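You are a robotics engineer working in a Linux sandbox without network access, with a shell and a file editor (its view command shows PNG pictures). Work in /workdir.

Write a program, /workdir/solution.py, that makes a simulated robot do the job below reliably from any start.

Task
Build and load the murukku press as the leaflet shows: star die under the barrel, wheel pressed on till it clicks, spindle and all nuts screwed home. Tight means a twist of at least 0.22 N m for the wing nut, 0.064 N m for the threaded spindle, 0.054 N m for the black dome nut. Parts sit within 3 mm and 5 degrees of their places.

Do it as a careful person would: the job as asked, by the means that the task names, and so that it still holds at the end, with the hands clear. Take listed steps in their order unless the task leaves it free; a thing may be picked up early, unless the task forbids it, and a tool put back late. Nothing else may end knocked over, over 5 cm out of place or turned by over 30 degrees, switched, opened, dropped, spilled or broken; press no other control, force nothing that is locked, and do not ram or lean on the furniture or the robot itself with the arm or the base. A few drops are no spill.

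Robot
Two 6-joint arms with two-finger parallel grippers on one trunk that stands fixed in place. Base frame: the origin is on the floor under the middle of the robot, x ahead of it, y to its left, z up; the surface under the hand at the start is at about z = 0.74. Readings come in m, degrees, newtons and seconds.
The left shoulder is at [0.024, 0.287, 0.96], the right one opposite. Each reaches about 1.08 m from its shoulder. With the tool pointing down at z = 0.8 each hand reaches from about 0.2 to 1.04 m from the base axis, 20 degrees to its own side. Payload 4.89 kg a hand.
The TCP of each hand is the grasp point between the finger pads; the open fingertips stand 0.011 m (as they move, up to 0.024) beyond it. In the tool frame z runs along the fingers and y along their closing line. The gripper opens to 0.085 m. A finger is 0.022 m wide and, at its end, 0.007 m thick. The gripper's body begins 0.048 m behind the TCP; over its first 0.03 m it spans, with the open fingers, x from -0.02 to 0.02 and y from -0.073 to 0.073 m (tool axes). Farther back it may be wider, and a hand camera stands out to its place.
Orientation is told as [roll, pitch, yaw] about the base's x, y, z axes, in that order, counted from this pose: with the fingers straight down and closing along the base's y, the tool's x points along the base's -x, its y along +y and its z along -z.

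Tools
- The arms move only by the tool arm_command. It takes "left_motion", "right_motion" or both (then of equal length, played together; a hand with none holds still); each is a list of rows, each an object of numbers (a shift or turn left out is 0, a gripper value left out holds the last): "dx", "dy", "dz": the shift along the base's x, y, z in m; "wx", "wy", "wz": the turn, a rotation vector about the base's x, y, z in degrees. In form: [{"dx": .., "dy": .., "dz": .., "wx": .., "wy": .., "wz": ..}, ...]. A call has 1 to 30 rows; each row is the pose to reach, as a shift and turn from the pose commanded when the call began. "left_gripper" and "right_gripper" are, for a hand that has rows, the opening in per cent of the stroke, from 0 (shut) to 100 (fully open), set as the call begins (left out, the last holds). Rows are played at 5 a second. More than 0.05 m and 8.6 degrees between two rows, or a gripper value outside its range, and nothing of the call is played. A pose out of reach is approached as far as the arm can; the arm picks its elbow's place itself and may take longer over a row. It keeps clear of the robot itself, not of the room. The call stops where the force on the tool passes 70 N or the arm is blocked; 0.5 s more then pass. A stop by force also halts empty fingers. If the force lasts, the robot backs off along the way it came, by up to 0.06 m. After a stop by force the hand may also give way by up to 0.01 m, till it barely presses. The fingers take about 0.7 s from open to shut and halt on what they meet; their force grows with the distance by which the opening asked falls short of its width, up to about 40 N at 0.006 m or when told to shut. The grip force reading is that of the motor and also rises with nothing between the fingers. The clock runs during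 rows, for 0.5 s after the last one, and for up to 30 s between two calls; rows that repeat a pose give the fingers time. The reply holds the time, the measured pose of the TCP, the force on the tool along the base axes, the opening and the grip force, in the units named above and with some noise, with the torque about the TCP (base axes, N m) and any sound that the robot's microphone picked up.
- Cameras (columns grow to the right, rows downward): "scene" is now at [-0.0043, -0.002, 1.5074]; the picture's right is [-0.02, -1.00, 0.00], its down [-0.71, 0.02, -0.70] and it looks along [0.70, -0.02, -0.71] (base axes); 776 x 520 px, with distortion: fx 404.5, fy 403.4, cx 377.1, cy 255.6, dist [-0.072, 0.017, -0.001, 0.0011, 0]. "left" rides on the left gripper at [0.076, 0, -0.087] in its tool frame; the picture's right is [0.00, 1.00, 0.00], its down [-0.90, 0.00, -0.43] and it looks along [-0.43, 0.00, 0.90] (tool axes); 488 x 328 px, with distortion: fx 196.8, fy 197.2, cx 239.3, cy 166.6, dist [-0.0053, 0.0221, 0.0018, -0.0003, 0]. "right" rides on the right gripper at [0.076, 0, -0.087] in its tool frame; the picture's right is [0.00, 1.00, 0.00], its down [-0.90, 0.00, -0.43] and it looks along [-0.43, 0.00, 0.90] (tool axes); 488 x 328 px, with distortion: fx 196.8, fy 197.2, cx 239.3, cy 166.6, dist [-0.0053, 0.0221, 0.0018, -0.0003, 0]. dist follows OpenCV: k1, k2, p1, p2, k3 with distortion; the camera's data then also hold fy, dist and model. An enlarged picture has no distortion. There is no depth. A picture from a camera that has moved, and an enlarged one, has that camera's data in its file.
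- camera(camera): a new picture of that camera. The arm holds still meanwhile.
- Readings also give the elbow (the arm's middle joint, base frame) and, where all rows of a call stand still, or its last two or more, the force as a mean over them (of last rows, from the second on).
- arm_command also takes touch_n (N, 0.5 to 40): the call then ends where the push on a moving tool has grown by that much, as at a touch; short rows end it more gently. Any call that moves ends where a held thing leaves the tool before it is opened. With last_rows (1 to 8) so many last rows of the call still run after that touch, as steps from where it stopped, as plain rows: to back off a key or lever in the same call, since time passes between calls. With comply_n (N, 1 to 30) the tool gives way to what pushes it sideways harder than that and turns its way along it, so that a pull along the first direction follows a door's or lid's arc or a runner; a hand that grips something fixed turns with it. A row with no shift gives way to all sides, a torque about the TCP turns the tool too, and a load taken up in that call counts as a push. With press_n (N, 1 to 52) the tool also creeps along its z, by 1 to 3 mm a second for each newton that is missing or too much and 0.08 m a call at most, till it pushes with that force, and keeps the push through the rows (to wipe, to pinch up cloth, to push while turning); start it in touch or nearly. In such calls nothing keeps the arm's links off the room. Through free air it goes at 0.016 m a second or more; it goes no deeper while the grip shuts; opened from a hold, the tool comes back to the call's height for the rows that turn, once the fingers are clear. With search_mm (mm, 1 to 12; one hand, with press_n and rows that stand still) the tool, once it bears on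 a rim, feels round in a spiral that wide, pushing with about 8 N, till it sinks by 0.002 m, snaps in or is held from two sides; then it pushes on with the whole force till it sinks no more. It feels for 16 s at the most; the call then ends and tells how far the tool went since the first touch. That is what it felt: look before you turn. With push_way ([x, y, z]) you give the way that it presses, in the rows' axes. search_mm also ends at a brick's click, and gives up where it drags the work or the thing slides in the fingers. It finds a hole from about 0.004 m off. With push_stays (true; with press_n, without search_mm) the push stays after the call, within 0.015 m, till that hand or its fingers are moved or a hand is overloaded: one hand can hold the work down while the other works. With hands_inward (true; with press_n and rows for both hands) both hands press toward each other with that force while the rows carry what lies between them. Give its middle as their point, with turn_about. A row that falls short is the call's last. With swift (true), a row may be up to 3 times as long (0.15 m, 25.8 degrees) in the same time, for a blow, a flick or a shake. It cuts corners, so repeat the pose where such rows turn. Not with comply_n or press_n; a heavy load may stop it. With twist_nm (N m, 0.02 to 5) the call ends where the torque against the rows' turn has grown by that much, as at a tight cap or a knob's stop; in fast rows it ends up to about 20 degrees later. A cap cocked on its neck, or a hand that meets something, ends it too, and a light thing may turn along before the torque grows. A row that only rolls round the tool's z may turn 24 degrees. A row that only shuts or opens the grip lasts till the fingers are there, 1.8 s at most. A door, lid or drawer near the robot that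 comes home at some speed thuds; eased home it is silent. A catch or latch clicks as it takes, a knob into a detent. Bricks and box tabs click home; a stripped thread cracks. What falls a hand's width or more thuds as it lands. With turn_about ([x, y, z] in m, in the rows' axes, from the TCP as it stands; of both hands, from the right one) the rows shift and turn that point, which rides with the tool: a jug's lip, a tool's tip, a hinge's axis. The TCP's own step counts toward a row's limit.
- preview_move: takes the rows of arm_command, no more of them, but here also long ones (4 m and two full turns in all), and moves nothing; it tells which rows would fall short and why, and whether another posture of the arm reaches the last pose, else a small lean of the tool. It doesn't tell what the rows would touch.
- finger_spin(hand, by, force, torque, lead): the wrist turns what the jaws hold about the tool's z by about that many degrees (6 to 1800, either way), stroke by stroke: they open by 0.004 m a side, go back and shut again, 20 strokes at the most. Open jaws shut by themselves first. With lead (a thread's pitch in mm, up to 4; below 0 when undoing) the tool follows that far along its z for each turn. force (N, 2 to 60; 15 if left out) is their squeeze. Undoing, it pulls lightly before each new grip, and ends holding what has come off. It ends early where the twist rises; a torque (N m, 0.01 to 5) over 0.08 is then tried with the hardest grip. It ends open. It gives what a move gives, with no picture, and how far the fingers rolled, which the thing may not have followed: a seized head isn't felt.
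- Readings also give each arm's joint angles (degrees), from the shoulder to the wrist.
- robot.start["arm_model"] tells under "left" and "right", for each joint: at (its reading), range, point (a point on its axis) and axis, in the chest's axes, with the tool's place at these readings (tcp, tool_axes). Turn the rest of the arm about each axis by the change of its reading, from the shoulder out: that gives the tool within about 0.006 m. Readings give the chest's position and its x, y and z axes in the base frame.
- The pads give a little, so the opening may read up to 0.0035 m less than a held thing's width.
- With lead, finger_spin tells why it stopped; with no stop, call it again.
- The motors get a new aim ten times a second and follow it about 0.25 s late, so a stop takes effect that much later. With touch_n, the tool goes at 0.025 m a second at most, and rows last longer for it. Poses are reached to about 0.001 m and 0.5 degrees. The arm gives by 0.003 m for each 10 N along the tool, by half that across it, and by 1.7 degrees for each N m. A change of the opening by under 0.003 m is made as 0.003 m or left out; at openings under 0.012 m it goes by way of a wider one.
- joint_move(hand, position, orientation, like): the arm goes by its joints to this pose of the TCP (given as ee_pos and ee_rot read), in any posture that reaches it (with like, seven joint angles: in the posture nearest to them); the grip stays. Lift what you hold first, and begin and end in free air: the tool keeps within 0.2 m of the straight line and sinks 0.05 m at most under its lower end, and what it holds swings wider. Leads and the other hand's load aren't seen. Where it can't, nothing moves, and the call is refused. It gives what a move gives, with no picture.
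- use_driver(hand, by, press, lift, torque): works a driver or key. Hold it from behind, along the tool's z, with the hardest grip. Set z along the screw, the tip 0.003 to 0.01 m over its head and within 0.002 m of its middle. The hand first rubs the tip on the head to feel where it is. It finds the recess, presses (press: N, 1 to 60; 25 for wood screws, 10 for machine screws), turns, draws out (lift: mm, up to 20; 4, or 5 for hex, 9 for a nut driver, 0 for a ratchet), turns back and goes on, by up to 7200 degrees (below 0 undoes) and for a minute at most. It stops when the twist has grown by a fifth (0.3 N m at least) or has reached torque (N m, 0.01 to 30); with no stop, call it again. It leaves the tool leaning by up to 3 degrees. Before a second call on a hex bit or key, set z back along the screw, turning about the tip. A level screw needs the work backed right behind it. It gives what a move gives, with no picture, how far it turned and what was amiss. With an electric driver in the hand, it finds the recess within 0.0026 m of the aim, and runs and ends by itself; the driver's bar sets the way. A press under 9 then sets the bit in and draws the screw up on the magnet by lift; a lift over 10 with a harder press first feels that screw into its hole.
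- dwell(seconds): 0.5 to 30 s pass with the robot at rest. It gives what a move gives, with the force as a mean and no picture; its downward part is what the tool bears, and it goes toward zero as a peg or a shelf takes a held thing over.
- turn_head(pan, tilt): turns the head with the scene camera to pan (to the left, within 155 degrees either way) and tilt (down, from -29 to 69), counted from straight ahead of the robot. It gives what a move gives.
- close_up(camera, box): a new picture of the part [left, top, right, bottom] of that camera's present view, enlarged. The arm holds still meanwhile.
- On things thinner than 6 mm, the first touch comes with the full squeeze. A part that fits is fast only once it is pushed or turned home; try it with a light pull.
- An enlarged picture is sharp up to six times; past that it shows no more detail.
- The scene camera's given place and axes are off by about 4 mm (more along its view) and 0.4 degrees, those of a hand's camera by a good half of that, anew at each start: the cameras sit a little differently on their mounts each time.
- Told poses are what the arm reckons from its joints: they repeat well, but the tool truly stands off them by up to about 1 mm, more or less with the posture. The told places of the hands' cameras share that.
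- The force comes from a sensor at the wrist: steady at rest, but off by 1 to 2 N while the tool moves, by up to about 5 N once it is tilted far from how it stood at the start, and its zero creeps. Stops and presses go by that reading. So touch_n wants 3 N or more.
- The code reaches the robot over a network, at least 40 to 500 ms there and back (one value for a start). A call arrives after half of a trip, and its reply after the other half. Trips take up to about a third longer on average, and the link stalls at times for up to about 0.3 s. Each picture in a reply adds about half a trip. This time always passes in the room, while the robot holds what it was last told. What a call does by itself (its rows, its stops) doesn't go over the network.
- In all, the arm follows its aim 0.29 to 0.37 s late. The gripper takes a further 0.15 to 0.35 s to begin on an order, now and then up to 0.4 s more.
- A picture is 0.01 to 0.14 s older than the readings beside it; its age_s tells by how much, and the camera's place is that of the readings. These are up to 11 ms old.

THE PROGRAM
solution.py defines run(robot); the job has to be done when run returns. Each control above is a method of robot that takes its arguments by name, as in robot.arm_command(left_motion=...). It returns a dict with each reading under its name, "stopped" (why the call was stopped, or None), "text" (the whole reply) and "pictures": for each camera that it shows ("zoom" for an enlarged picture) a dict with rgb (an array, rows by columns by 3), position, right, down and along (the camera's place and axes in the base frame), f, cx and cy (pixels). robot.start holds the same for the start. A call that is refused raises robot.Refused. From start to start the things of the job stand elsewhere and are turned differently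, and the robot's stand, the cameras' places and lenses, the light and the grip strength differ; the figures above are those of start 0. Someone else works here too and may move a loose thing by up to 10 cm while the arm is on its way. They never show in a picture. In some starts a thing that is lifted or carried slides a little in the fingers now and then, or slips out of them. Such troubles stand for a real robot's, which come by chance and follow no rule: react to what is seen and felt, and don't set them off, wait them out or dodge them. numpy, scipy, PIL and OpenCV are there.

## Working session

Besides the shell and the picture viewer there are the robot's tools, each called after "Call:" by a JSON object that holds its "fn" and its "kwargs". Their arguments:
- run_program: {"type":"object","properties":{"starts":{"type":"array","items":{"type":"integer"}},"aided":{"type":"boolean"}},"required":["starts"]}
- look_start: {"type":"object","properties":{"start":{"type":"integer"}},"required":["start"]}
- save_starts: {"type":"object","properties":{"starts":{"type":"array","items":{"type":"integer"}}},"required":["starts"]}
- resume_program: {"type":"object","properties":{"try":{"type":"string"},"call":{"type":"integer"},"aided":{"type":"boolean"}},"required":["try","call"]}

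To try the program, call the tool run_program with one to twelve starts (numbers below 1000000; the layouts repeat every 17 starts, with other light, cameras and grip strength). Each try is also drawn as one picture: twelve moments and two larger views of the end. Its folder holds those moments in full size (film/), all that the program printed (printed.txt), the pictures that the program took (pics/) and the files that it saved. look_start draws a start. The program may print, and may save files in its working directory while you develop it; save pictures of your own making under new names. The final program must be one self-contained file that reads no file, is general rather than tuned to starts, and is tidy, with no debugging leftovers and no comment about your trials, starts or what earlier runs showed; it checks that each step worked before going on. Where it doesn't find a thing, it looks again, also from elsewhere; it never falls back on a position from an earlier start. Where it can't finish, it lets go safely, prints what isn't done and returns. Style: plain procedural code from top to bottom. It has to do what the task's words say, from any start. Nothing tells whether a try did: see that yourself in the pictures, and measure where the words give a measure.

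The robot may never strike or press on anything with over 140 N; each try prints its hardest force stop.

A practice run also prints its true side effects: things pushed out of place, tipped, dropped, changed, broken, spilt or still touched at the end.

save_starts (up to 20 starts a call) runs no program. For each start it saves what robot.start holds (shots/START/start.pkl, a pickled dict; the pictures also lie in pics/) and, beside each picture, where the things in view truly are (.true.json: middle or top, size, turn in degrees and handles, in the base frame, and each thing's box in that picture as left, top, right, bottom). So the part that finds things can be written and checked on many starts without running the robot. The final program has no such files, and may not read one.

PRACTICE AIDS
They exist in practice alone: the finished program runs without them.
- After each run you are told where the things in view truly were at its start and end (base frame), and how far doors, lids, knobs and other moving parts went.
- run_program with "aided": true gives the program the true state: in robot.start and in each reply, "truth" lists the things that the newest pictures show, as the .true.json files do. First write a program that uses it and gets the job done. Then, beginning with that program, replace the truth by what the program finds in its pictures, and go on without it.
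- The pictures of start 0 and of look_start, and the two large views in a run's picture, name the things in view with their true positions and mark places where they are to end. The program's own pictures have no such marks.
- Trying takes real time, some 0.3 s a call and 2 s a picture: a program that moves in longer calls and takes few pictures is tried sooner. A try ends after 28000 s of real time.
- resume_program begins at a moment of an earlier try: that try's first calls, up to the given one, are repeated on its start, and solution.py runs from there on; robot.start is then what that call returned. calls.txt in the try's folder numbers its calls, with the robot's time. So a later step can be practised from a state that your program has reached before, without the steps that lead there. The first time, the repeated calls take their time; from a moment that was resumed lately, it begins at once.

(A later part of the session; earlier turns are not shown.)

```bash
cd /workdir; cat src/f_move.py src/g_look.py
```

```text
# ---------------------------------------------------------------- moving

class Trouble(Exception):
    """Something didn't go as it should."""


class Jam(Trouble):
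    """Trouble with a part that stands in its thread and can't be taken out for another try."""


PARKED = {"left": shift(0.42, 0.55, 1.12) @ DOWN, "right": shift(0.42, -0.55, 1.12) @ DOWN}
ROW_KEYS = ("dx", "dy", "dz", "wx", "wy", "wz")
AMPLE, ARM_GIVE = 20 * MM, 0.3 * MM


def tool_of(cell, hand):
    T = shift(*cell.now[hand + "_ee_pos"])
    T[:3, :3] = Rotation.from_euler("xyz", cell.now[hand + "_ee_rot"], degrees=True).as_matrix()
    return T @ DOWN


def width_of(cell, hand):
    return cell.now[hand + "_width"]


def play(cell, hand, poses, width=None, **options):
    """One call of the arm through these poses; gives the reason for a stop, if there was one."""
    start = cell.aim[hand]
    rows = (np.r_[pose[:3, 3] - start[:3, 3], turn_between(start, pose)] for pose in poses)
    options[hand + "_motion"] = [dict(zip(ROW_KEYS, map(float, row))) for row in rows]
    if width is not None:
        options[hand + "_gripper"] = float(np.interp(width / MM, (0, 20.8, 43.2, 85.3), (0, 25, 50, 100)))
    try:
        cell.now = cell.robot.arm_command(**options)
    except cell.robot.Refused as refusal:
        cell.aim[hand] = tool_of(cell, hand)
        raise Trouble(f"a move was refused ({refusal})")
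    cell.heard += str(cell.now.get("heard") or "")
    tool = tool_of(cell, hand)
    if cell.now["stopped"] or "search_mm" in options:
        cell.aim[hand] = tool
    elif "press_n" in options:
        cell.aim[hand] = moved_to(poses[-1], (*poses[-1][:2, 3], tool[2, 3] - ARM_GIVE * options["press_n"]))
    else:
        cell.aim[hand] = poses[-1]
    return cell.now["stopped"]


def follow(cell, hand, poses, width=None, **options):
    for first in range(0, len(poses), 30):
        stop = play(cell, hand, poses[first:first + 30], None if first else width, **options)
        if stop:
            return stop
    return None


def part_way(A, B, share):
    return shift(*share * (B[:3, 3] - A[:3, 3])) @ turned_about(A, A[:3, 3], share * turn_between(A, B))


def straight(A, B, step, degrees=6):
    """Poses along the straight way from A to B."""
    count = int(max(np.linalg.norm(B[:3, 3] - A[:3, 3]) / step, np.linalg.norm(turn_between(A, B)) / degrees)) + 1
    return [part_way(A, B, share) for share in np.arange(1, count + 1) / count]


def slide(cell, hand, *goals, step=12 * MM, **options):
    """Moves straight to each of the goals in turn."""
    corners = [cell.aim[hand], *goals]
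    return follow(cell, hand, [pose for A, B in zip(corners, goals) for pose in straight(A, B, step) + [B]], **options)


def set_width(cell, hand, width):
    play(cell, hand, [cell.aim[hand]], width)


def obstacles(cell, without=()):
    clouds = [apply(thing.pose, KINDS[thing.name].cloud) for thing in cell.things if not any(
        thing is other for other in without)]
    return cKDTree(np.concatenate([cell.fixed] + clouds), balanced_tree=False, compact_nodes=False)


def clearance(cell, tree, hand, tool, width, load=np.zeros((0, 3))):
    """The room to spare round the arm, its gripper and the points of its load; below 0 it won't do."""
    q = joints_for(hand, tool)
    if q is None:
        return -1.0
    frames = arm_frames(hand, q)
    elbow, wrist, centre = (T[:3, 3] for T in frames[1:4])
    side = frames[0][:3, 1] * (1 if hand == "right" else -1)
    knee = wrist + WRIST_SIDE * side
    links = [(elbow, wrist), (wrist - 0.02 * side, knee), (knee + 0.2 * (knee - centre), centre),
             (centre - 0.02 * tool[:3, 2], centre + 0.07 * tool[:3, 2])]
    groups = [(apply(tool, np.concatenate([apply(frame, FINGER_POINTS) for frame in finger_frames(width)])), 1.6 * MM),
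              (apply(tool, BODY_POINTS), 9 * MM), (apply(tool, load), 1.6 * MM),
              (np.concatenate([between(a, b, 0.03) for a, b in links]), 60 * MM)]
    room = min(np.min(points[:, 2] - ground(cell, points), initial=1) - margin for points, margin in groups)
    for points, margin in groups:
        if room > 0 and len(points):
            room = min(room, tree.query(points, distance_upper_bound=margin + min(room, AMPLE))[0].min() - margin)
    return min(room, AMPLE)


def leg(hand, A, B):
    """Poses close together from A to B, turning as the joints would, and straight if the arm's reach allows."""
    start, end = joints_for(hand, A, 8), joints_for(hand, B, 8)
    count = int(max(np.linalg.norm(B[:3, 3] - A[:3, 3]) / (10 * MM), np.abs(end - start).sum() / 3.4)) + 1
    shares = np.arange(1, count + 1) / count
    swung = [arm_frames(hand, start + share * (end - start))[-1] for share in shares]
    direct = [moved_to(T, A[:3, 3] + share * (B[:3, 3] - A[:3, 3])) for T, share in zip(swung, shares)]
    return direct if all(joints_for(hand, T) is not None for T in direct[::3]) else swung


def raised(hand, tool, height, front=None):
    """The tool at this height, drawn back to the front line if one is given, and as far as its reach needs."""
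    home = unit((sided(hand, shift(*SHOULDER))[:3, 3] - tool[:3, 3]) * (1, 1, 0))
    x, y, _ = tool[:3, 3]
    poses = (moved_to(tool, (min(x, front or x), y, height) + back * home) for back in np.arange(0, 0.2, 0.02))
    return next((pose for pose in poses if joints_for(hand, pose) is not None), tool)


def rows_along(start, legs):
    """Thins the poses of the legs out to rows, with a pause at each corner."""
    rows = [start]
    for poses in legs:
        for pose, after in zip(poses, poses[1:]):
            if (np.linalg.norm(after[:3, 3] - rows[-1][:3, 3]) > 40 * MM
                    or np.linalg.norm(turn_between(rows[-1], after)) > 7):
                rows.append(pose)
        rows += [poses[-1]] * 2
    return rows[1:]


def travel(cell, hand, goal, width=None):
    """Takes the hand, with what it holds, to the goal by the shortest way that keeps clear of everything."""
    other = HANDS[hand == "left"]
    if goal is not PARKED[hand] and np.linalg.norm(tool_of(cell, other)[:3, 3] - PARKED[other][:3, 3]) > 0.02:
        travel(cell, other, PARKED[other])
    start, held = tool_of(cell, hand), cell.held if cell.held and cell.held.hand == hand else None
    if joints_for(hand, start, 8) is None or joints_for(hand, goal, 8) is None:
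        raise Trouble("a pose is out of reach")
    tree = obstacles(cell, [held.thing] if held else [])
    load = apply(inverse(held.grasp), KINDS[held.thing.name].sparse) if held else np.zeros((0, 3))
    opening = max(width_of(cell, hand), width or 0)
    ends = min(clearance(cell, tree, hand, pose, opening, load) for pose in (start, goal))
    routes = [[start, goal]]
    for rise in (0, 0.03, 0.07, 0.12, 0.18):
        height, front = max(start[2, 3], goal[2, 3]) + rise, cell.base[0, 3] - 0.16
        up, over = (raised(hand, pose, height) for pose in (start, goal))
        before = [raised(hand, pose, height, front) for pose in (start, goal)]
        routes += [[start, up, over, goal], [start, up, *before, over, goal]]
    best = (np.inf, None)
    for route in routes:
        corners = [B for A, B in zip([None] + route, route) if A is None or not np.allclose(A, B, atol=1e-5)]
        cost = sum(np.linalg.norm(B[:3, 3] - A[:3, 3]) + 0.02 for A, B in zip(corners, corners[1:]))
        legs = [leg(hand, A, B) for A, B in zip(corners, corners[1:])] if cost < best[0] else []
        for pose in itertools.chain(*legs):
            room = clearance(cell, tree, hand, pose, opening, load)
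            cost += np.inf if room < min(ends - MM, 0) else 0.1 * (1 - max(room, 0) / AMPLE) ** 2
            if cost >= best[0]:
                break
        best = min(best, (cost, legs), key=lambda pair: pair[0])
    if best[1] is None:
        raise Trouble("there is no clear way for the arm")
    stop = follow(cell, hand, rows_along(start, best[1]), width) if best[1] else None
    if stop:
        raise Trouble(f"the arm was stopped on its way ({stop})")
    cell.aim[hand] = part_way(cell.aim[hand], tool_of(cell, hand), 0.5)


# ---------------------------------------------------------------- looking

HAND_PICTURE = {"f": 197.0, "centre": np.array([239.3, 166.6]), "rgb": np.zeros((328, 488, 0))}


def box_round(view, points):
    """The part of the view, in its proportions, that shows these points."""
    size = np.array(view["rgb"].shape[1::-1]) - 1
    pixels = np.clip(project(view, points), 0, size)
    half = size / 2 * np.clip(np.max(np.ptp(pixels, axis=0) / size), 1 / 6, 1)
    middle = np.clip((pixels.min(0) + pixels.max(0)) / 2, half, size - half)
    return [int(round(value)) for value in (*(middle - half), *(middle + half))]


def gripper_blocks(tool, width):
    return [(FINGER, tool @ frame) for frame in finger_frames(width)]


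def photo(cell, hand, points, without=None):
    """An enlarged picture of the points from the hand's camera."""
    tool = tool_of(cell, hand)
    frame = box_round(HAND_PICTURE | {"eye": tool @ CAMERA @ cell.lens[hand]}, points)
    picture = cell.robot.close_up(camera=hand, box=frame)["pictures"]["zoom"]
    return make_view(picture, cell.lens[hand], gripper_blocks(tool, width_of(cell, hand))) | {"hand": hand}


def around(point, size):
    return point + size * unit(grid(1, 1, 1, 1))


def calibrate(cell, hand):
    """Finds roughly how the camera sits on its mount, from where it sees the open finger pads."""
    if width_of(cell, hand) < STROKE - MM:
        set_width(cell, hand, STROKE)
    tool = tool_of(cell, hand)
    views = [photo(cell, hand, around(apply(tool, MM * np.array([5, side * 46, -8])), 27 * MM)) | {"blocks": []}
             for side in SIDES]
    guesses = [tool @ shift(z=z * MM) for z in range(-6, 7, 2)]
    seen, _, share = locate(views, PAD_EDGES, guesses, grid(7, 6, 1, 0.5), 0.4 * MM, 5, (2, 2, 3, 0.2, 0.2, 0.2),
                            CAMERA)
    if share < 0.6:
        raise Trouble(f"the {hand} camera doesn't show its fingers")
    cell.lens[hand] = inverse(views[0]["eye"]) @ tool @ inverse(seen) @ views[0]["eye"]
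    return [(view | {"eye": view["eye"] @ cell.lens[hand]}, PAD_EDGES, tool) for view in views]


def adjust(cell, pads, views):
    """Fits the base's pose and both cameras' mounts together to the pictures of the pads and of the base."""
    def corrected(view, x):
        return view | {"eye": view["eye"] @ nudge(x[6:12] if view["hand"] == "left" else x[12:])}

    def scenes(x):
        return [(corrected(view, x), *rest) for view, *rest in pads + [(view, BASE, cell.base @ nudge(x)) for view in views]]

    x, _ = refine(scenes, (4, 4, 4, 0.1, 0.1, 0.5) + (2, 2, 2, 0.4, 0.4, 0.4) * 2, (8, 6, 4, 3, 3, 2, 2, 2))
    cell.base = cell.base @ nudge(x)
    cell.lens = {"left": cell.lens["left"] @ nudge(x[6:12]), "right": cell.lens["right"] @ nudge(x[12:])}
    note_fixtures(cell)
    return [corrected(view, x) for view in views]


def scene_view(cell, points=None):
    picture = cell.robot.camera(camera="scene")["pictures"]["scene"]
    if points is not None:
        picture = cell.robot.close_up(camera="scene", box=box_round(make_view(picture), points))["pictures"]["zoom"]
    return make_view(picture)


def find_base(cell, mat_height):
    """The green base and the leaflet's stand, as the head sees them."""
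    view = scene_view(cell, [(x, y, mat_height) for x in (0.5, 1.1) for y in (-0.55, 0.55)])
    _, _, stats, middles = cv2.connectedComponentsWithStats(colour_mask(view, "green").astype(np.uint8))
    for patch in np.argsort(-stats[1:, 4])[:4] + 1:
        point = at_height(view, middles[patch], mat_height + 20 * MM) - 20 * MM * Z
        guesses = [shift(*point) @ turn(Z, yaw) for yaw in range(-45, 46, 5)]
        base, _, share = locate([view], BASE, guesses, grid(30, 30, 0, 2), 2 * MM, 3, (5, 5, 1, 0.1, 0.1, 4))
        if share > 0.5:
            cell.base = base
            view = scene_view(cell, apply(base, [(0.1, -0.5, 0), (0.1, 0.6, 0), (0.45, 0.6, 0.3)]))
            guesses = [base @ shift(0.2, y, -0.009) @ turn(Z, yaw) @ turn(Y, 32)
                       for y in (-0.25, 0, 0.25) for yaw in range(-30, 31, 5)]
            cell.leaflet = locate([view], LEAFLET, guesses, grid(100, 140, 0, 5), 5 * MM, 6, (10, 10, 0.1, 0.1, 3, 5))[0]
            return True
    return False


def note_fixtures(cell):
    cell.fixed = np.r_[apply(cell.base, surface(BASE + HOLDERS, 2 * MM)), apply(cell.leaflet, surface(LEAFLET_ROOM, 7 * MM))]


def take_bearings(cell):
    for pan in (None, 0, 25, -25):
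        if pan is not None:
            cell.now = cell.robot.turn_head(pan=pan, tilt=45)
        if find_base(cell, TABLE_HEIGHT + BOARD_THICKNESS):
            return note_fixtures(cell)
    raise Trouble("the base of the press isn't to be seen")


def survey(cell, back=0.135, height=0.33, stations=(0.42, 0.14)):
    """Both hands fly over the board; gives their pictures."""
    views = []
    for hand, side in zip(HANDS, SIDES):
        for y in side * np.array(stations):
            spot = apply(cell.base, (-back, y, height))
            poses = (moved_to(turn(Y, -lean) @ DOWN, spot) for lean in range(4, 50, 4))
            travel(cell, hand, next(pose for pose in poses if joints_for(hand, pose) is not None), STROKE)
            for ends in ((-0.28, -0.04), (-0.1, 0.2)):
                views.append(photo(cell, hand, apply(cell.base, [(x, y + dy, 0) for x in ends for dy in (-0.2, 0.2)])))
    return views


def viewpoints(cell, hand, points, without, yaw):
    """Two poses from which the hand's camera sees the points well, and from different sides."""
    middle, tree, blocks = points.mean(0), obstacles(cell), scenery(cell, without)
    choices = []
    for slant, side in [(8, 180)] + list(itertools.product((22, 38), (180, 140, 220, 100, 260, 50, 310))):
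        way = (turn(Z, side) @ turn(Y, slant))[:3, 2]
        shown = np.mean(~np.any([hidden(shape, apply(inverse(pose), points), apply(inverse(pose), middle + 0.3 * way))
                                 for shape, pose in blocks], 0))
        for distance, lean in itertools.product((0.23, 0.28, 0.34, 0.42), (-10, 0, 10, 20, 30)):
            tool = turn(Y, -lean) @ turn(Z, yaw) @ DOWN
            tool = moved_to(tool, middle + distance * way - (tool @ CAMERA)[:3, 3])
            u, v = project(HAND_PICTURE | {"eye": tool @ CAMERA}, middle)
            if 80 < u < 400 and 55 < v < 190 and clearance(cell, tree, hand, tool, STROKE) > 12 * MM:
                choices.append((shown - 1.5 * distance - 0.001 * abs(side - 180), way, tool))
                break
    pairs = [(a[0] + b[0] + 0.02 * min(angle(a[1], b[1]), 32), a[2], b[2]) for a, b in itertools.combinations(choices, 2)]
    if not pairs:
        raise Trouble("there is no place to look from")
    here = tool_of(cell, hand)[:3, 3]
    return sorted(max(pairs, key=lambda pair: pair[0])[1:], key=lambda tool: np.linalg.norm(tool[:3, 3] - here))


def nearer_hand(cell, point):
    """The hand on the point's side; near the middle, the one that is at work."""
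    busy = [hand for hand in HANDS if np.linalg.norm(tool_of(cell, hand)[:3, 3] - PARKED[hand][:3, 3]) > 0.02]
    return busy[0] if busy and abs(point[1]) < 0.08 else HANDS[int(point[1] < 0)]


def two_views(cell, points, size, without=None, hand=None, yaw=0):
    middle = points.mean(0)
    hand, views = hand or nearer_hand(cell, middle), []
    for tool in viewpoints(cell, hand, points, without, yaw):
        travel(cell, hand, tool, STROKE)
        view = photo(cell, hand, around(middle, size))
        views.append(view | {"blocks": view["blocks"] + scenery(cell, without)})
    return views


def views_of(cell, thing):
    part = KINDS[thing.name]
    points = apply(thing.pose, part.sparse[::len(part.sparse) // 40])
    return prepared(two_views(cell, points, 1.15 * part.radius + 14 * MM, thing), part, middle_of(thing))


def read_slots(views, die):
    """Notes whether a steel die has slots rather than holes, and lays its y axis along them."""
    span = MM * np.arange(-16, 16.1, 0.25)
    floor = apply(die.pose, np.dstack([*np.meshgrid(span, span), np.full((len(span),) * 2, 3 * MM)]))
    view = max(views, key=lambda view: unit(view["eye"][:3, 3] - die.pose[:3, 3]) @ die.pose[:3, 2])
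    gy, gx = np.gradient(sample(view["tone"], project(view, floor)).mean(2))
    inside = np.hypot(*np.meshgrid(span, span)) < 16 * MM
    grain = np.sum((gx + 1j * gy)[inside] ** 2) / np.sum((gx ** 2 + gy ** 2)[inside])
    die.slotted = abs(grain) > 0.5
    die.pose = die.pose @ turn(Z, np.degrees(np.angle(grain)) / 2)


def read_tab(views, pan):
    """The pan is nearly square: its black tab tells which way round it lies."""
    shape = KINDS[pan.name].shape
    poses = [locate(views, shape, [pan.pose @ turn(Z, yaw)], grid(3, 3, 2, 1), MM, 1, (2, 2, 1, 1, 1, 2))[0]
             for yaw in (0, 90, 180, 270)]
    pan.pose = max(poses, key=lambda pose: agreement(views, shape[1:2], pose)[0])


def read_chamfers(views, barrel, expected):
    """The barrel's foot is chamfered outside and its mouth inside; expected counts for a little."""
    part = KINDS[barrel.name]
    fits = [locate(views, part.shape, [pose], grid(2, 2, 2, 0.5), 0.5 * MM, 1, (2, 2, 2, 1, 1, 1))
            for pose in (barrel.pose, flipped(part, barrel.pose))]
    barrel.pose = max(fits, key=lambda fit: fit[1] + 20 * fit[0][:3, 2] @ expected)[0]


def inspect(cell, thing):
    """Measures a loose part from close by; False if it isn't where it was thought to be."""
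    part, views, middle = KINDS[thing.name], views_of(cell, thing), middle_of(thing)
    guesses, expected = resting_poses(cell, part, middle, 6) + [thing.pose], thing.pose[:3, 2] * thing.placed
    pose, _, share = locate(views, part.shape, guesses, grid(10, 10, 2, 1), MM, 8, (3, 3, 0.7, 2, 2, 5))
    if share < part.clear + 0.05:
        other = locate(views, part.shape, tumbled_poses(cell, part, middle), grid(14, 14, 10, 1), MM, 8)
        pose, _, share = other if other[2] > max(share, part.clear) + 0.08 else (pose, None, share)
    if share < part.clear:
        return False
    thing.pose = flipped(part, pose) if part.either_way and pose[:3, 2] @ (Z - 0.3 * X) < 0 else pose
    if thing.name == "catch pan":
        read_tab(views, thing)
    if thing.name == "barrel":
        read_chamfers(views, thing, expected)
    level = settled(cell, part, thing.pose)
    thing.level = level is not None
    if thing.level:
        pose = locate(views, part.shape, [level], grid(4, 4, 1, 0.5), 0.6 * MM, 1, (2, 2, 0.5, 0.01, 0.01, 2))[0]
        thing.pose = moved_to(pose, (*pose[:2, 3], (level[2, 3] + pose[2, 3]) / 2))
    if thing.name == "steel die":
        read_slots(views, thing)
    return True


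def find(cell, name):
    """A loose part of this kind, freshly measured. One that isn't in its place is searched for."""
    searches = [{}, {"back": 0.04, "height": 0.31, "stations": (0.5, 0.27, 0.04)},
                {"back": 0.24, "height": 0.3, "stations": (0.33, 0.05)}]
    cell.mistaken = []
    while True:
        for thing in [thing for thing in cell.things if thing.name == name and not thing.fitted]:
            if inspect(cell, thing):
                return thing
            cell.things = [other for other in cell.things if other is not thing]
            cell.mistaken.append((name, middle_of(thing)))
        if not searches:
            raise Trouble(f"the {name} isn't to be found")
        spot_parts(cell, survey(cell, **searches.pop(0)))


def get_ready(cell):
    """Measures the cameras, the base and all the parts that can be seen."""
    pads = []
    for hand in HANDS:
        pads += calibrate(cell, hand)
        follow(cell, hand, rows_along(tool_of(cell, hand), [leg(hand, tool_of(cell, hand), PARKED[hand])]))
    take_bearings(cell)
    wide, close = survey(cell), []
    cell.base = locate(wide, BASE, [cell.base], grid(12, 12, 9, 1.5), 1.3 * MM, 1, (4, 4, 4, 0.1, 0.1, 1))[0]
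    note_fixtures(cell)
    for hand, yaw in (("right", 0), ("right", -110), ("left", 0), ("left", 110)):
        views = two_views(cell, apply(cell.base, MM * circle(40, DECK_TOP + 5, 12)), 0.1, hand=hand, yaw=yaw)
        close += [view | {"blocks": view["blocks"][:2]} for view in views]
    cell.base = locate(close, BASE, [cell.base], grid(3, 3, 4, 1), MM, 1, (3, 3, 3, 0.1, 0.1, 0.5))[0]
    spot_parts(cell, adjust(cell, pads, wide + close)[:len(wide)])
```

```bash
cd /workdir; cat src/h_handle.py src/i_screw.py
```

```text
# ---------------------------------------------------------------- planning grasps

ANY_TILT, SMALL_TILT = range(0, 181, 5), range(0, 31, 5)
BACK_OFF, SHORT_BACK_OFF, RELEASE_GAP = 45 * MM, 22 * MM, 7 * MM


def seat(pose, yaws=ALL_ROUND, entry=0, drop=0, slack=1.5, tilts=SMALL_TILT, grips=None, way_in=None, thread=None,
         back_off=BACK_OFF):
    """A place for a part. It comes by the points of way_in, is guided over the last entry mm and is let go
    drop mm above the place, or up to slack mm higher; tilts are the allowed angles between the fingers and its axis."""
    return SimpleNamespace(pose=pose, yaws=yaws, entry=entry * MM, drop=drop * MM, slack=slack * MM, tilts=tilts,
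                           grips=grips, thread=thread, back_off=back_off,
                           way_in=MM * np.array(way_in or [(0, 0, entry + 35), (0, 0, entry + 7)]))


def grasps(part, place):
    """(cost, tool pose on the part, width, bite), cheapest first."""
    found = []
    for (rank, (point, width, bite, sides)), tilt in itertools.product(enumerate(part.grips[:place.grips]), place.tilts):
        for way, aside, side in itertools.product(SIDES[:1 + (tilt > 0)], (0, 4, -4)[:1 + 2 * (tilt > 0)], sides):
            grasp = shift(*MM * np.array(point)) @ turn(Z, side) @ turn(Y, way * tilt) @ DOWN
            found.append((tilt / 25 + 0.5 * rank + abs(aside) / 20,
                          grasp @ shift(aside * MM, 0, bite * MM - fingertip(width * MM)), width * MM, bite * MM))
    return sorted(found, key=lambda choice: choice[0])


def awkwardness(cell, tree, hand, stations):
    """How ill the arm suits these (tool, width) pairs; infinite if one of them won't do."""
    joints = [joints_for(hand, tool) for tool, _ in stations]
    if any(q is None for q in joints):
        return np.inf
    room = AMPLE
    for tool, width in stations:
        room = min(room, clearance(cell, tree, hand, tool, width))
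        if room < 0:
            return np.inf
    return (0.6 * max(1 - room / (5 * MM), 0) + max(1 - min(q[2] for q in joints) / 25, 0)
            + 0.3 * (joints[0][5] / 170) ** 4 + 0.5 * (angle(stations[0][0][:3, 2], -Z) / 45) ** 2)


def taking(cell, tree, hand, thing, tool, width, opening):
    """The awkwardness of reaching for a part and lifting it."""
    back = BACK_OFF if thing.lift else SHORT_BACK_OFF
    stations = [(tool, width)] + [(tool @ shift(z=-share * back), opening) for share in (0, 0.3, 0.6, 1)]
    return awkwardness(cell, tree, hand, stations + [(shift(z=thing.lift) @ tool, width)])


def leaving(cell, tree, hand, place, tool, width):
    """The awkwardness of bringing a part to its seat, turning it there if it screws, and drawing back."""
    last = shift(z=place.drop - (place.thread.length if place.thread else 0)) @ tool
    stations = [(last, width)] + [(shift(*step) @ tool, width) for step in place.way_in]
    stations += [(last @ shift(z=-back), width + RELEASE_GAP) for back in np.linspace(0, place.back_off, 3)]
    stations += [(turned_about(shift(*place.way_in[-1]) @ tool, place.pose[:3, 3], place.pose[:3, 2], degrees), width)
                 for degrees in (-65, 65) if place.thread]
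    return awkwardness(cell, tree, hand, stations)


def open_goals(cell, thing, seats, without=()):
    """The (seat, pose) pairs to which no loose part bars the way."""
    loose = [apply(other.pose, KINDS[other.name].cloud) for other in cell.things
             if not other.fitted and not any(other is spared for spared in (thing, *without))]
    tree = cKDTree(np.concatenate(loose + [np.zeros((1, 3))]))
    goals = [(place, place.pose @ turn(Z, yaw)) for place in seats for yaw in place.yaws]
    return [(place, goal) for place, goal in goals if all(
        tree.query(apply(goal, KINDS[thing.name].sparse) + step, distance_upper_bound=5 * MM)[0].min() > 4 * MM
        for step in [*between(place.way_in[0], place.way_in[-1] * (1, 1, 0) + place.way_in[0] * Z, 15 * MM),
                     place.way_in[-1]])]


def plan_move(cell, thing, seats, without=()):
    """The best hand, grasp and seat for taking the part straight to one of the seats, or None."""
    part, tree, goals = KINDS[thing.name], obstacles(cell, [thing, *without]), open_goals(cell, thing, seats, without)
    own, known, best = cKDTree(part.cloud), {}, SimpleNamespace(cost=np.inf)

    def fits(grasp, opening):
        points = np.concatenate([apply(frame, FINGER_POINTS) for frame in finger_frames(opening)] + [BODY_POINTS])
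        return all(own.query(apply(grasp @ shift(z=-back * MM), points), distance_upper_bound=2 * MM)[0].min() > 1.6 * MM
                   for back in (0, 12, 24))

    for cost, grasp, width, bite in grasps(part, seats[0]) if goals else ():
        tool = thing.pose @ grasp
        if cost >= best.cost:
            break
        for hand, gap in itertools.product(HANDS if tool[2, 2] < -0.4 else (), (14 * MM, RELEASE_GAP)):
            so_far = cost + 0.4 * (gap == RELEASE_GAP)
            so_far += taking(cell, tree, hand, thing, tool, width, width + gap) if so_far < best.cost else 0
            for place, goal in goals if so_far < best.cost and fits(grasp, width + RELEASE_GAP) else ():
                key = (hand, id(place), width, tuple(np.round(goal @ grasp, 4).flat))
                if key not in known:
                    known[key] = leaving(cell, tree, hand, place, goal @ grasp, width)
                total = so_far + known[key]
                total += 0.1 * np.linalg.norm(turn_between(tool, goal @ grasp)) / 180 if total < best.cost else 0
                if total < best.cost:
                    best = SimpleNamespace(cost=total, thing=thing, hand=hand, grasp=grasp, width=width, bite=bite,
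                                           opening=width + gap, place=place, goal=goal, aloft=False, way_out=[])
    return best if best.cost < np.inf else None


# ---------------------------------------------------------------- picking and placing

def view_of_part(cell, hand, thing, size):
    part = KINDS[thing.name]
    view = photo(cell, hand, around(middle_of(thing), part.radius + size))
    return view | {"blocks": view["blocks"] + scenery(cell, thing)}


def pick(cell, plan):
    """Goes to the part, makes sure that it is still there, grips it and lifts it."""
    thing, hand, part = plan.thing, plan.hand, KINDS[plan.thing.name]
    travel(cell, hand, thing.pose @ plan.grasp @ shift(z=-BACK_OFF), plan.opening)
    views = prepared([view_of_part(cell, hand, thing, 10 * MM)], part, middle_of(thing))
    pose, _, share = locate(views, part.shape, [thing.pose], grid(4, 4, 0, 0.5), 0.5 * MM, 1, (1.5, 1.5, 0.1, 0.1, 0.1, 1))
    if share < part.clear - 0.1:
        raise Trouble(f"the {thing.name} isn't where it was")
    thing.pose = pose
    tool = pose @ plan.grasp
    slide(cell, hand, tool @ shift(z=-0.7 * BACK_OFF), tool, step=5 * MM, touch_n=5)
    if np.linalg.norm(tool_of(cell, hand)[:3, 3] - tool[:3, 3]) > 2 * MM:
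        slide(cell, hand, tool, step=3 * MM, touch_n=5)
    if np.linalg.norm(tool_of(cell, hand)[:3, 3] - tool[:3, 3]) > 2.5 * MM:
        slide(cell, hand, tool @ shift(z=-BACK_OFF))
        raise Trouble(f"the fingers met something on their way to the {thing.name}")
    if plan.bite < 0:
        slide(cell, hand, tool @ shift(z=4 * MM), step=0.7 * MM, touch_n=3)
        slide(cell, hand, tool_of(cell, hand) @ shift(z=-0.8 * MM))
    off = inverse(tool) @ tool_of(cell, hand)
    plan.grasp = plan.grasp @ shift(off[0, 3], 0, off[2, 3]) @ turn(Y, turn_between(np.eye(4), off)[1])
    set_width(cell, hand, plan.width - part.give if part.give else 0)
    cell.held = plan
    check_grip(cell)
    plan.looks = in_fingers(cell, view_of_part(cell, hand, thing, 18 * MM))
    plan.aloft = True
    slide(cell, hand, shift(z=thing.lift) @ tool, step=8 * MM)
    check_grip(cell)


def holds_something(cell):
    return width_of(cell, cell.held.hand) > 1.5 * MM and cell.now[cell.held.hand + "_grasp_force"] > 1.5


def check_grip(cell):
    plan = cell.held
    surplus = width_of(cell, plan.hand) - plan.width + KINDS[plan.thing.name].give
    if not holds_something(cell) or not -5 * MM < surplus < 3 * MM:
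        raise Trouble(f"the fingers don't hold the {plan.thing.name}")


def in_fingers(cell, view):
    """The held part's pose in the tool's frame, as it looks in this picture."""
    plan, part, tool = cell.held, KINDS[cell.held.thing.name], tool_of(cell, cell.held.hand)
    squashed = tool @ np.diag([1, 1 - part.give / plan.width, 1, 1])
    views = prepared([view | {"blocks": view["blocks"][:2]}], part, tool[:3, 3])
    guess, pads = inverse(plan.grasp), plan.grasp @ shift(z=fingertip(plan.width) - 5 * MM)
    pose, _, share = locate(views, part.shape, [squashed @ guess], grid(4, 0, 2, 0.5) @ tool[:3, :3].T, 0.5 * MM, 1,
                            (1.5, 0.5, 0.7, 1, 2, 1), pads)
    if share < part.clear - 0.15:
        raise Trouble(f"the {plan.thing.name} isn't to be seen in the fingers")
    return inverse(squashed) @ pose


def sight(cell):
    """One picture shows whether the part has slid in the fingers, and how far the press is off its noted place."""
    plan, part = cell.held, KINDS[cell.held.thing.name]
    tool = tool_of(cell, plan.hand)
    plan.thing.pose = tool @ inverse(plan.grasp)
    view = view_of_part(cell, plan.hand, plan.thing, 18 * MM)
    looks = in_fingers(cell, view)
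    points = edge_points(part.shape, apply(inverse(tool @ looks), view["eye"][:3, 3]), 2 * MM)[0]
    before, after = (project(view, apply(tool @ pose, points)) for pose in (plan.looks, looks))
    slid = cKDTree(before).query(after)[0].mean() * pixel_size(view, tool[:3, 3])
    L(f'slid {slid/MM:.2f}', (looks[:3,3]-plan.looks[:3,3])/MM, turn_between(plan.looks,looks))
    if slid > 0.6 * MM:
        plan.grasp, plan.looks = plan.grasp @ plan.looks @ inverse(looks), looks
    view["blocks"].append((part.shape, tool @ looks))
    standing = [(BASE, cell.base)] + [(KINDS[thing.name].shape, thing.pose) for thing in cell.things if thing.fitted]
    x, _ = refine(lambda x: [(view | {"eye": shift(*-x * MM) @ view["eye"]}, *item) for item in standing],
                  (1, 1, 0.4), (8, 6, 4, 3, 2))
    L('base off',x)
    return x * MM


def height_over(cell, goal):
    """How high the held part is above this pose."""
    return (tool_of(cell, cell.held.hand) @ inverse(cell.held.grasp))[2, 3] - goal[2, 3]


def sink(cell, goal, depth, force):
    """Lowers the held part straight down to depth above the goal; whether it got there."""
    hand, enough = cell.held.hand, max(depth, 0) + cell.held.place.slack
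    if height_over(cell, goal) > enough:
        slide(cell, hand, shift(z=depth - height_over(cell, goal)) @ cell.aim[hand], step=4 * MM, touch_n=force)
        check_grip(cell)
    return height_over(cell, goal) <= enough


def feel_way_in(cell, goal, depth):
    """The held part has landed on a rim. The hand feels round for the hole; the spindle, which would swing
    in the fingers, is lifted and tried again close by."""
    hand = cell.held.hand
    if cell.held.thing.name != "spindle":
        play(cell, hand, [cell.aim[hand]] * 3, press_n=8, search_mm=5, push_way=[0, 0, -1])
        return sink(cell, goal, depth, 10)
    landed = cell.aim[hand]
    across = turn(Z, heading(landed[:3, 1]))[:3, :3]
    for spot in ((0, 2.2), (0, -2.2), (2, 0), (-2, 0), (0, 4.4), (0, -4.4), (2, 3), (2, -3), (-2, -3), (-2, 3)):
        aside = MM * across @ (*spot, 0)
        slide(cell, hand, shift(z=4 * MM) @ cell.aim[hand], shift(*aside + 3 * MM * Z) @ landed)
        if sink(cell, goal, depth, 4):
            slide(cell, hand, shift(*-aside) @ cell.aim[hand], step=MM)
            return True
    return False


def lower(cell, goal):
    """Lowers the held part into its place."""
    hand, place = cell.held.hand, cell.held.place
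    end = place.drop or -place.slack
    inside = max(place.entry - 5 * MM - place.slack, end)
    slide(cell, hand, shift(z=inside) @ goal @ cell.held.grasp, step=3 * MM, touch_n=4)
    check_grip(cell)
    for depth, force in ((inside, 4), (end, 8)):
        if not (sink(cell, goal, depth, force) or place.entry and feel_way_in(cell, goal, depth)):
            raise Trouble(f"the {cell.held.thing.name} doesn't go in")


def let_go(cell):
    plan = cell.held
    set_width(cell, plan.hand, max(plan.width, width_of(cell, plan.hand)) + RELEASE_GAP)
    cell.held = None
    slide(cell, plan.hand, cell.aim[plan.hand] @ shift(z=-plan.place.back_off))


def bring(cell):
    """Carries the held part to just before its place, and gives the place as the hand's camera sees it."""
    plan = cell.held
    travel(cell, plan.hand, shift(*plan.place.way_in[0]) @ plan.goal @ plan.grasp)
    check_grip(cell)
    goal = shift(*sight(cell)) @ plan.goal
    way_in = [shift(*step) @ goal @ plan.grasp for step in plan.place.way_in]
    plan.way_out = way_in[::-1]
    if slide(cell, plan.hand, *way_in, step=8 * MM):
        raise Trouble(f"the {plan.thing.name} was stopped on its way in")
    return goal


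def note_place(plan):
    """Notes that the part is where the plan takes it."""
    plan.thing.pose, plan.thing.placed = plan.goal, True
    plan.thing.lift = max(LIFT, plan.place.entry + 15 * MM)


def put(cell):
    lower(cell, bring(cell))
    note_place(cell.held)
    let_go(cell)


def seated(cell, thing):
    """Whether the part is seen to be where it was put."""
    part, wanted, views = KINDS[thing.name], thing.pose, views_of(cell, thing)
    guesses = [wanted @ turn(Z, yaw) for yaw in (range(0, part.spin, 5) if thing.name in ("wing nut", "wheel") else [0])]
    pose, _, share = locate(views, part.shape, guesses, grid(4, 4, 4, 0.7), 0.7 * MM, 1, (2, 2, 2, 3, 3, 3))
    L('seated?', thing.name, f'share {share:.2f} colour {colour_share(views, part, pose):.2f}', (pose[:3,3]-wanted[:3,3])/MM, f'{angle(pose[:3, 2], Z):.1f}')
    off = np.abs(pose[:3, 3] - wanted[:3, 3])
    if share > part.clear - 0.1:
        thing.pose = pose
    return share > part.clear - 0.1 and off[:2].max() < 2.5 * MM and off[2] < 3.5 * MM and angle(pose[:3, 2], Z) < 4.5


# ---------------------------------------------------------------- screwing and pressing

def thread(pitch, torque, opening, winged=False, turns=6):
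    """A thread of this pitch (mm), to be done up till the twist has grown by torque;
    between strokes the fingers open to opening (mm)."""
    return SimpleNamespace(pitch=pitch * MM, length=turns * pitch * MM, degrees=360 * turns, torque=torque,
                           opening=opening * MM, winged=winged)


def free_turn(plan, way):
    """How far the arm can turn the part from its goal, anticlockwise for way 1 and clockwise for -1."""
    goal = shift(*plan.place.way_in[-1]) @ plan.goal
    blocked = (a for a in range(5, 360, 5) if joints_for(plan.hand, goal @ turn(Z, way * a) @ plan.grasp) is None)
    return max(next(blocked, 360) - 10, 0)


def stroke(cell, screw, end, width=None, step=22, **options):
    """Turns the hand about the screw's axis till it stands at end (degrees clockwise). With the fingers
    shut it follows the thread down, and the turn is counted. Gives the reason for a stop."""
    plan, idle = cell.held, bool(width)
    step = step if angle(plan.grasp[:3, 2], -Z) < 1 else min(step, 8)

    def tool_at(degrees):
        turned = screw.turned + (0 if idle else degrees - screw.at)
        return screw.axis @ turn(Z, -degrees) @ shift(z=-min(screw.pitch * turned / 360, screw.length)) @ plan.grasp

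    poses = [tool_at(degrees) for degrees in np.linspace(screw.at, end, int(abs(end - screw.at) / step) + 2)]
    stop = follow(cell, plan.hand, [cell.aim[plan.hand]] + poses, width, **options)
    tool = tool_of(cell, plan.hand)
    reached = wrap(heading(tool_at(0)[:3, 1]) - heading(tool[:3, 1]) - 170) + 170
    if idle and stop:
        raise Trouble(f"the hand was stopped while turning back ({stop})")
    if not idle:
        check_grip(cell)
        screw.axis = shift(*0.5 * (tool - tool_at(reached))[:2, 3]) @ screw.axis
        screw.turned += reached - screw.at
        L('stroke', f'{reached:.0f} {screw.turned:.0f}', rel(tool @ inverse(plan.grasp)), stop and stop[:20], cell.now[plan.hand+'_torque'])
    screw.at = reached
    return stop


def has_taken(cell):
    """A light pull tells whether the thread holds the part."""
    hand = cell.held.hand
    slack, pulls = tool_of(cell, hand), []
    for rise in (0.8, 3.3):
        play(cell, hand, [shift(z=rise * MM) @ slack] * 4)
        pulls.append(-cell.now[hand + "_force"][2])
    L('pull', pulls)
    play(cell, hand, [slack] * 2)
    return pulls[1] - pulls[0] > 2.5


def start_thread(cell):
    """Sets the held part on its thread and turns it under a light push till the thread takes it."""
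    plan = cell.held
    plan.goal = plan.goal @ turn(Z, free_turn(plan, 1))
    for _ in range(3):
        goal = bring(cell)
        lower(cell, goal)
        centre = apply(tool_of(cell, plan.hand) @ inverse(plan.grasp), (0, 0, 0))
        screw = SimpleNamespace(**vars(plan.place.thread), axis=moved_to(goal, (*centre[:2], goal[2, 3])), at=0, turned=0)
        stroke(cell, screw, min(free_turn(plan, -1), 180), step=8, twist_nm=0.25, press_n=5, push_way=[0, 0, -1])
        if has_taken(cell):
            return screw
        slide(cell, plan.hand, shift(*plan.place.way_in[-1]) @ goal @ turn(Z, -screw.at) @ plan.grasp, step=5 * MM)
    raise Trouble(f"the thread doesn't take the {plan.thing.name}")


def take_anew(cell, screw):
    """Lets go of a part that stands in its thread and takes it again, if the arm can do so more upright."""
    thing = cell.held.thing
    plan = plan_move(cell, thing, [seat(screw.axis, [0], way_in=[(0, 0, 0)], thread=screw, back_off=SHORT_BACK_OFF)])
    if plan and angle(plan.grasp[:3, 2], -Z) < angle(cell.held.grasp[:3, 2], -Z) - 4:
        let_go(cell)
        plan.goal = screw.axis = screw.axis @ turn(Z, free_turn(plan, 1))
        tool = screw.axis @ shift(z=-screw.pitch * screw.turned / 360) @ plan.grasp
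        travel(cell, plan.hand, tool @ shift(z=-SHORT_BACK_OFF), screw.opening)
        slide(cell, plan.hand, tool, step=5 * MM)
        cell.held, screw.at = plan, 0


def turn_home(cell, screw):
    """Turns the part in quick strokes till it is nearly home, then slowly till it resists. A round part is left
    after the pads have slid on it a little, which they do only at a twist well over the one that is wanted."""
    plan, span = cell.held, 180 if screw.winged else free_turn(cell.held, -1)
    near = screw.degrees - 25
    while screw.turned < screw.degrees + 720:
        if screw.at > span - (2 if screw.winged else 85):
            stroke(cell, screw, max(screw.at - 180, 0) if screw.winged else 0, screw.opening)
        if screw.turned < near - 5:
            if stroke(cell, screw, min(span, screw.at + near - screw.turned), 0, twist_nm=0.2):
                near = screw.turned
            continue
        set_width(cell, plan.hand, 0)
        begin = screw.at
        stop = stroke(cell, screw, begin + (120 if screw.winged else 60), step=2, twist_nm=screw.torque)
        if stop and (screw.winged or screw.at - begin < 15):
            if screw.turned < screw.degrees - 180:
                raise Trouble(f"the {plan.thing.name} has stuck before it is home")
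            if not screw.winged:
                stroke(cell, screw, screw.at + 25, step=4)
            return
    raise Trouble(f"the {plan.thing.name} doesn't get tight")


def screw_in(cell):
    thing, screw = cell.held.thing, start_thread(cell)
    thing.pose, thing.lift, cell.held.aloft = screw.axis, 0, False
    try:
        if not screw.winged:
            take_anew(cell, screw)
        turn_home(cell, screw)
    except Trouble as trouble:
        raise Jam(trouble)
    thing.pose = moved_to(cell.base, screw.axis[:3, 3]) @ shift(z=-screw.length)
    let_go(cell)


def clicked(cell):
    return "snap" in cell.heard or "click" in cell.heard


def press_on(cell, plan):
    """The fingertips press on the wheel's hub, astride the spindle's end, till it clicks."""
    hand, gap, tool = plan.hand, 13 * MM, moved_to(plan.goal @ plan.grasp, (0, 0, 0))
    tips = apply(tool, np.concatenate([apply(frame, FINGER_POINTS) for frame in finger_frames(gap)]))
    lowest = tips[tips[:, 2] < tips[:, 2].min() + 0.5 * MM].mean(0)
    tool = moved_to(tool, apply(plan.thing.pose, (0, 0, 18 * MM)) - lowest)
    slide(cell, hand, shift(z=15 * MM) @ tool, width=gap)
    cell.heard = ""
    slide(cell, hand, shift(z=-3 * MM) @ tool, step=3 * MM, touch_n=4)
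    for force in (22, 30, 38):
        if not clicked(cell):
            play(cell, hand, [cell.aim[hand]] * 8, press_n=force, push_way=[0, 0, -1])
    slide(cell, hand, shift(z=20 * MM) @ tool)
    if not clicked(cell):
        raise Trouble("the wheel doesn't click")
```

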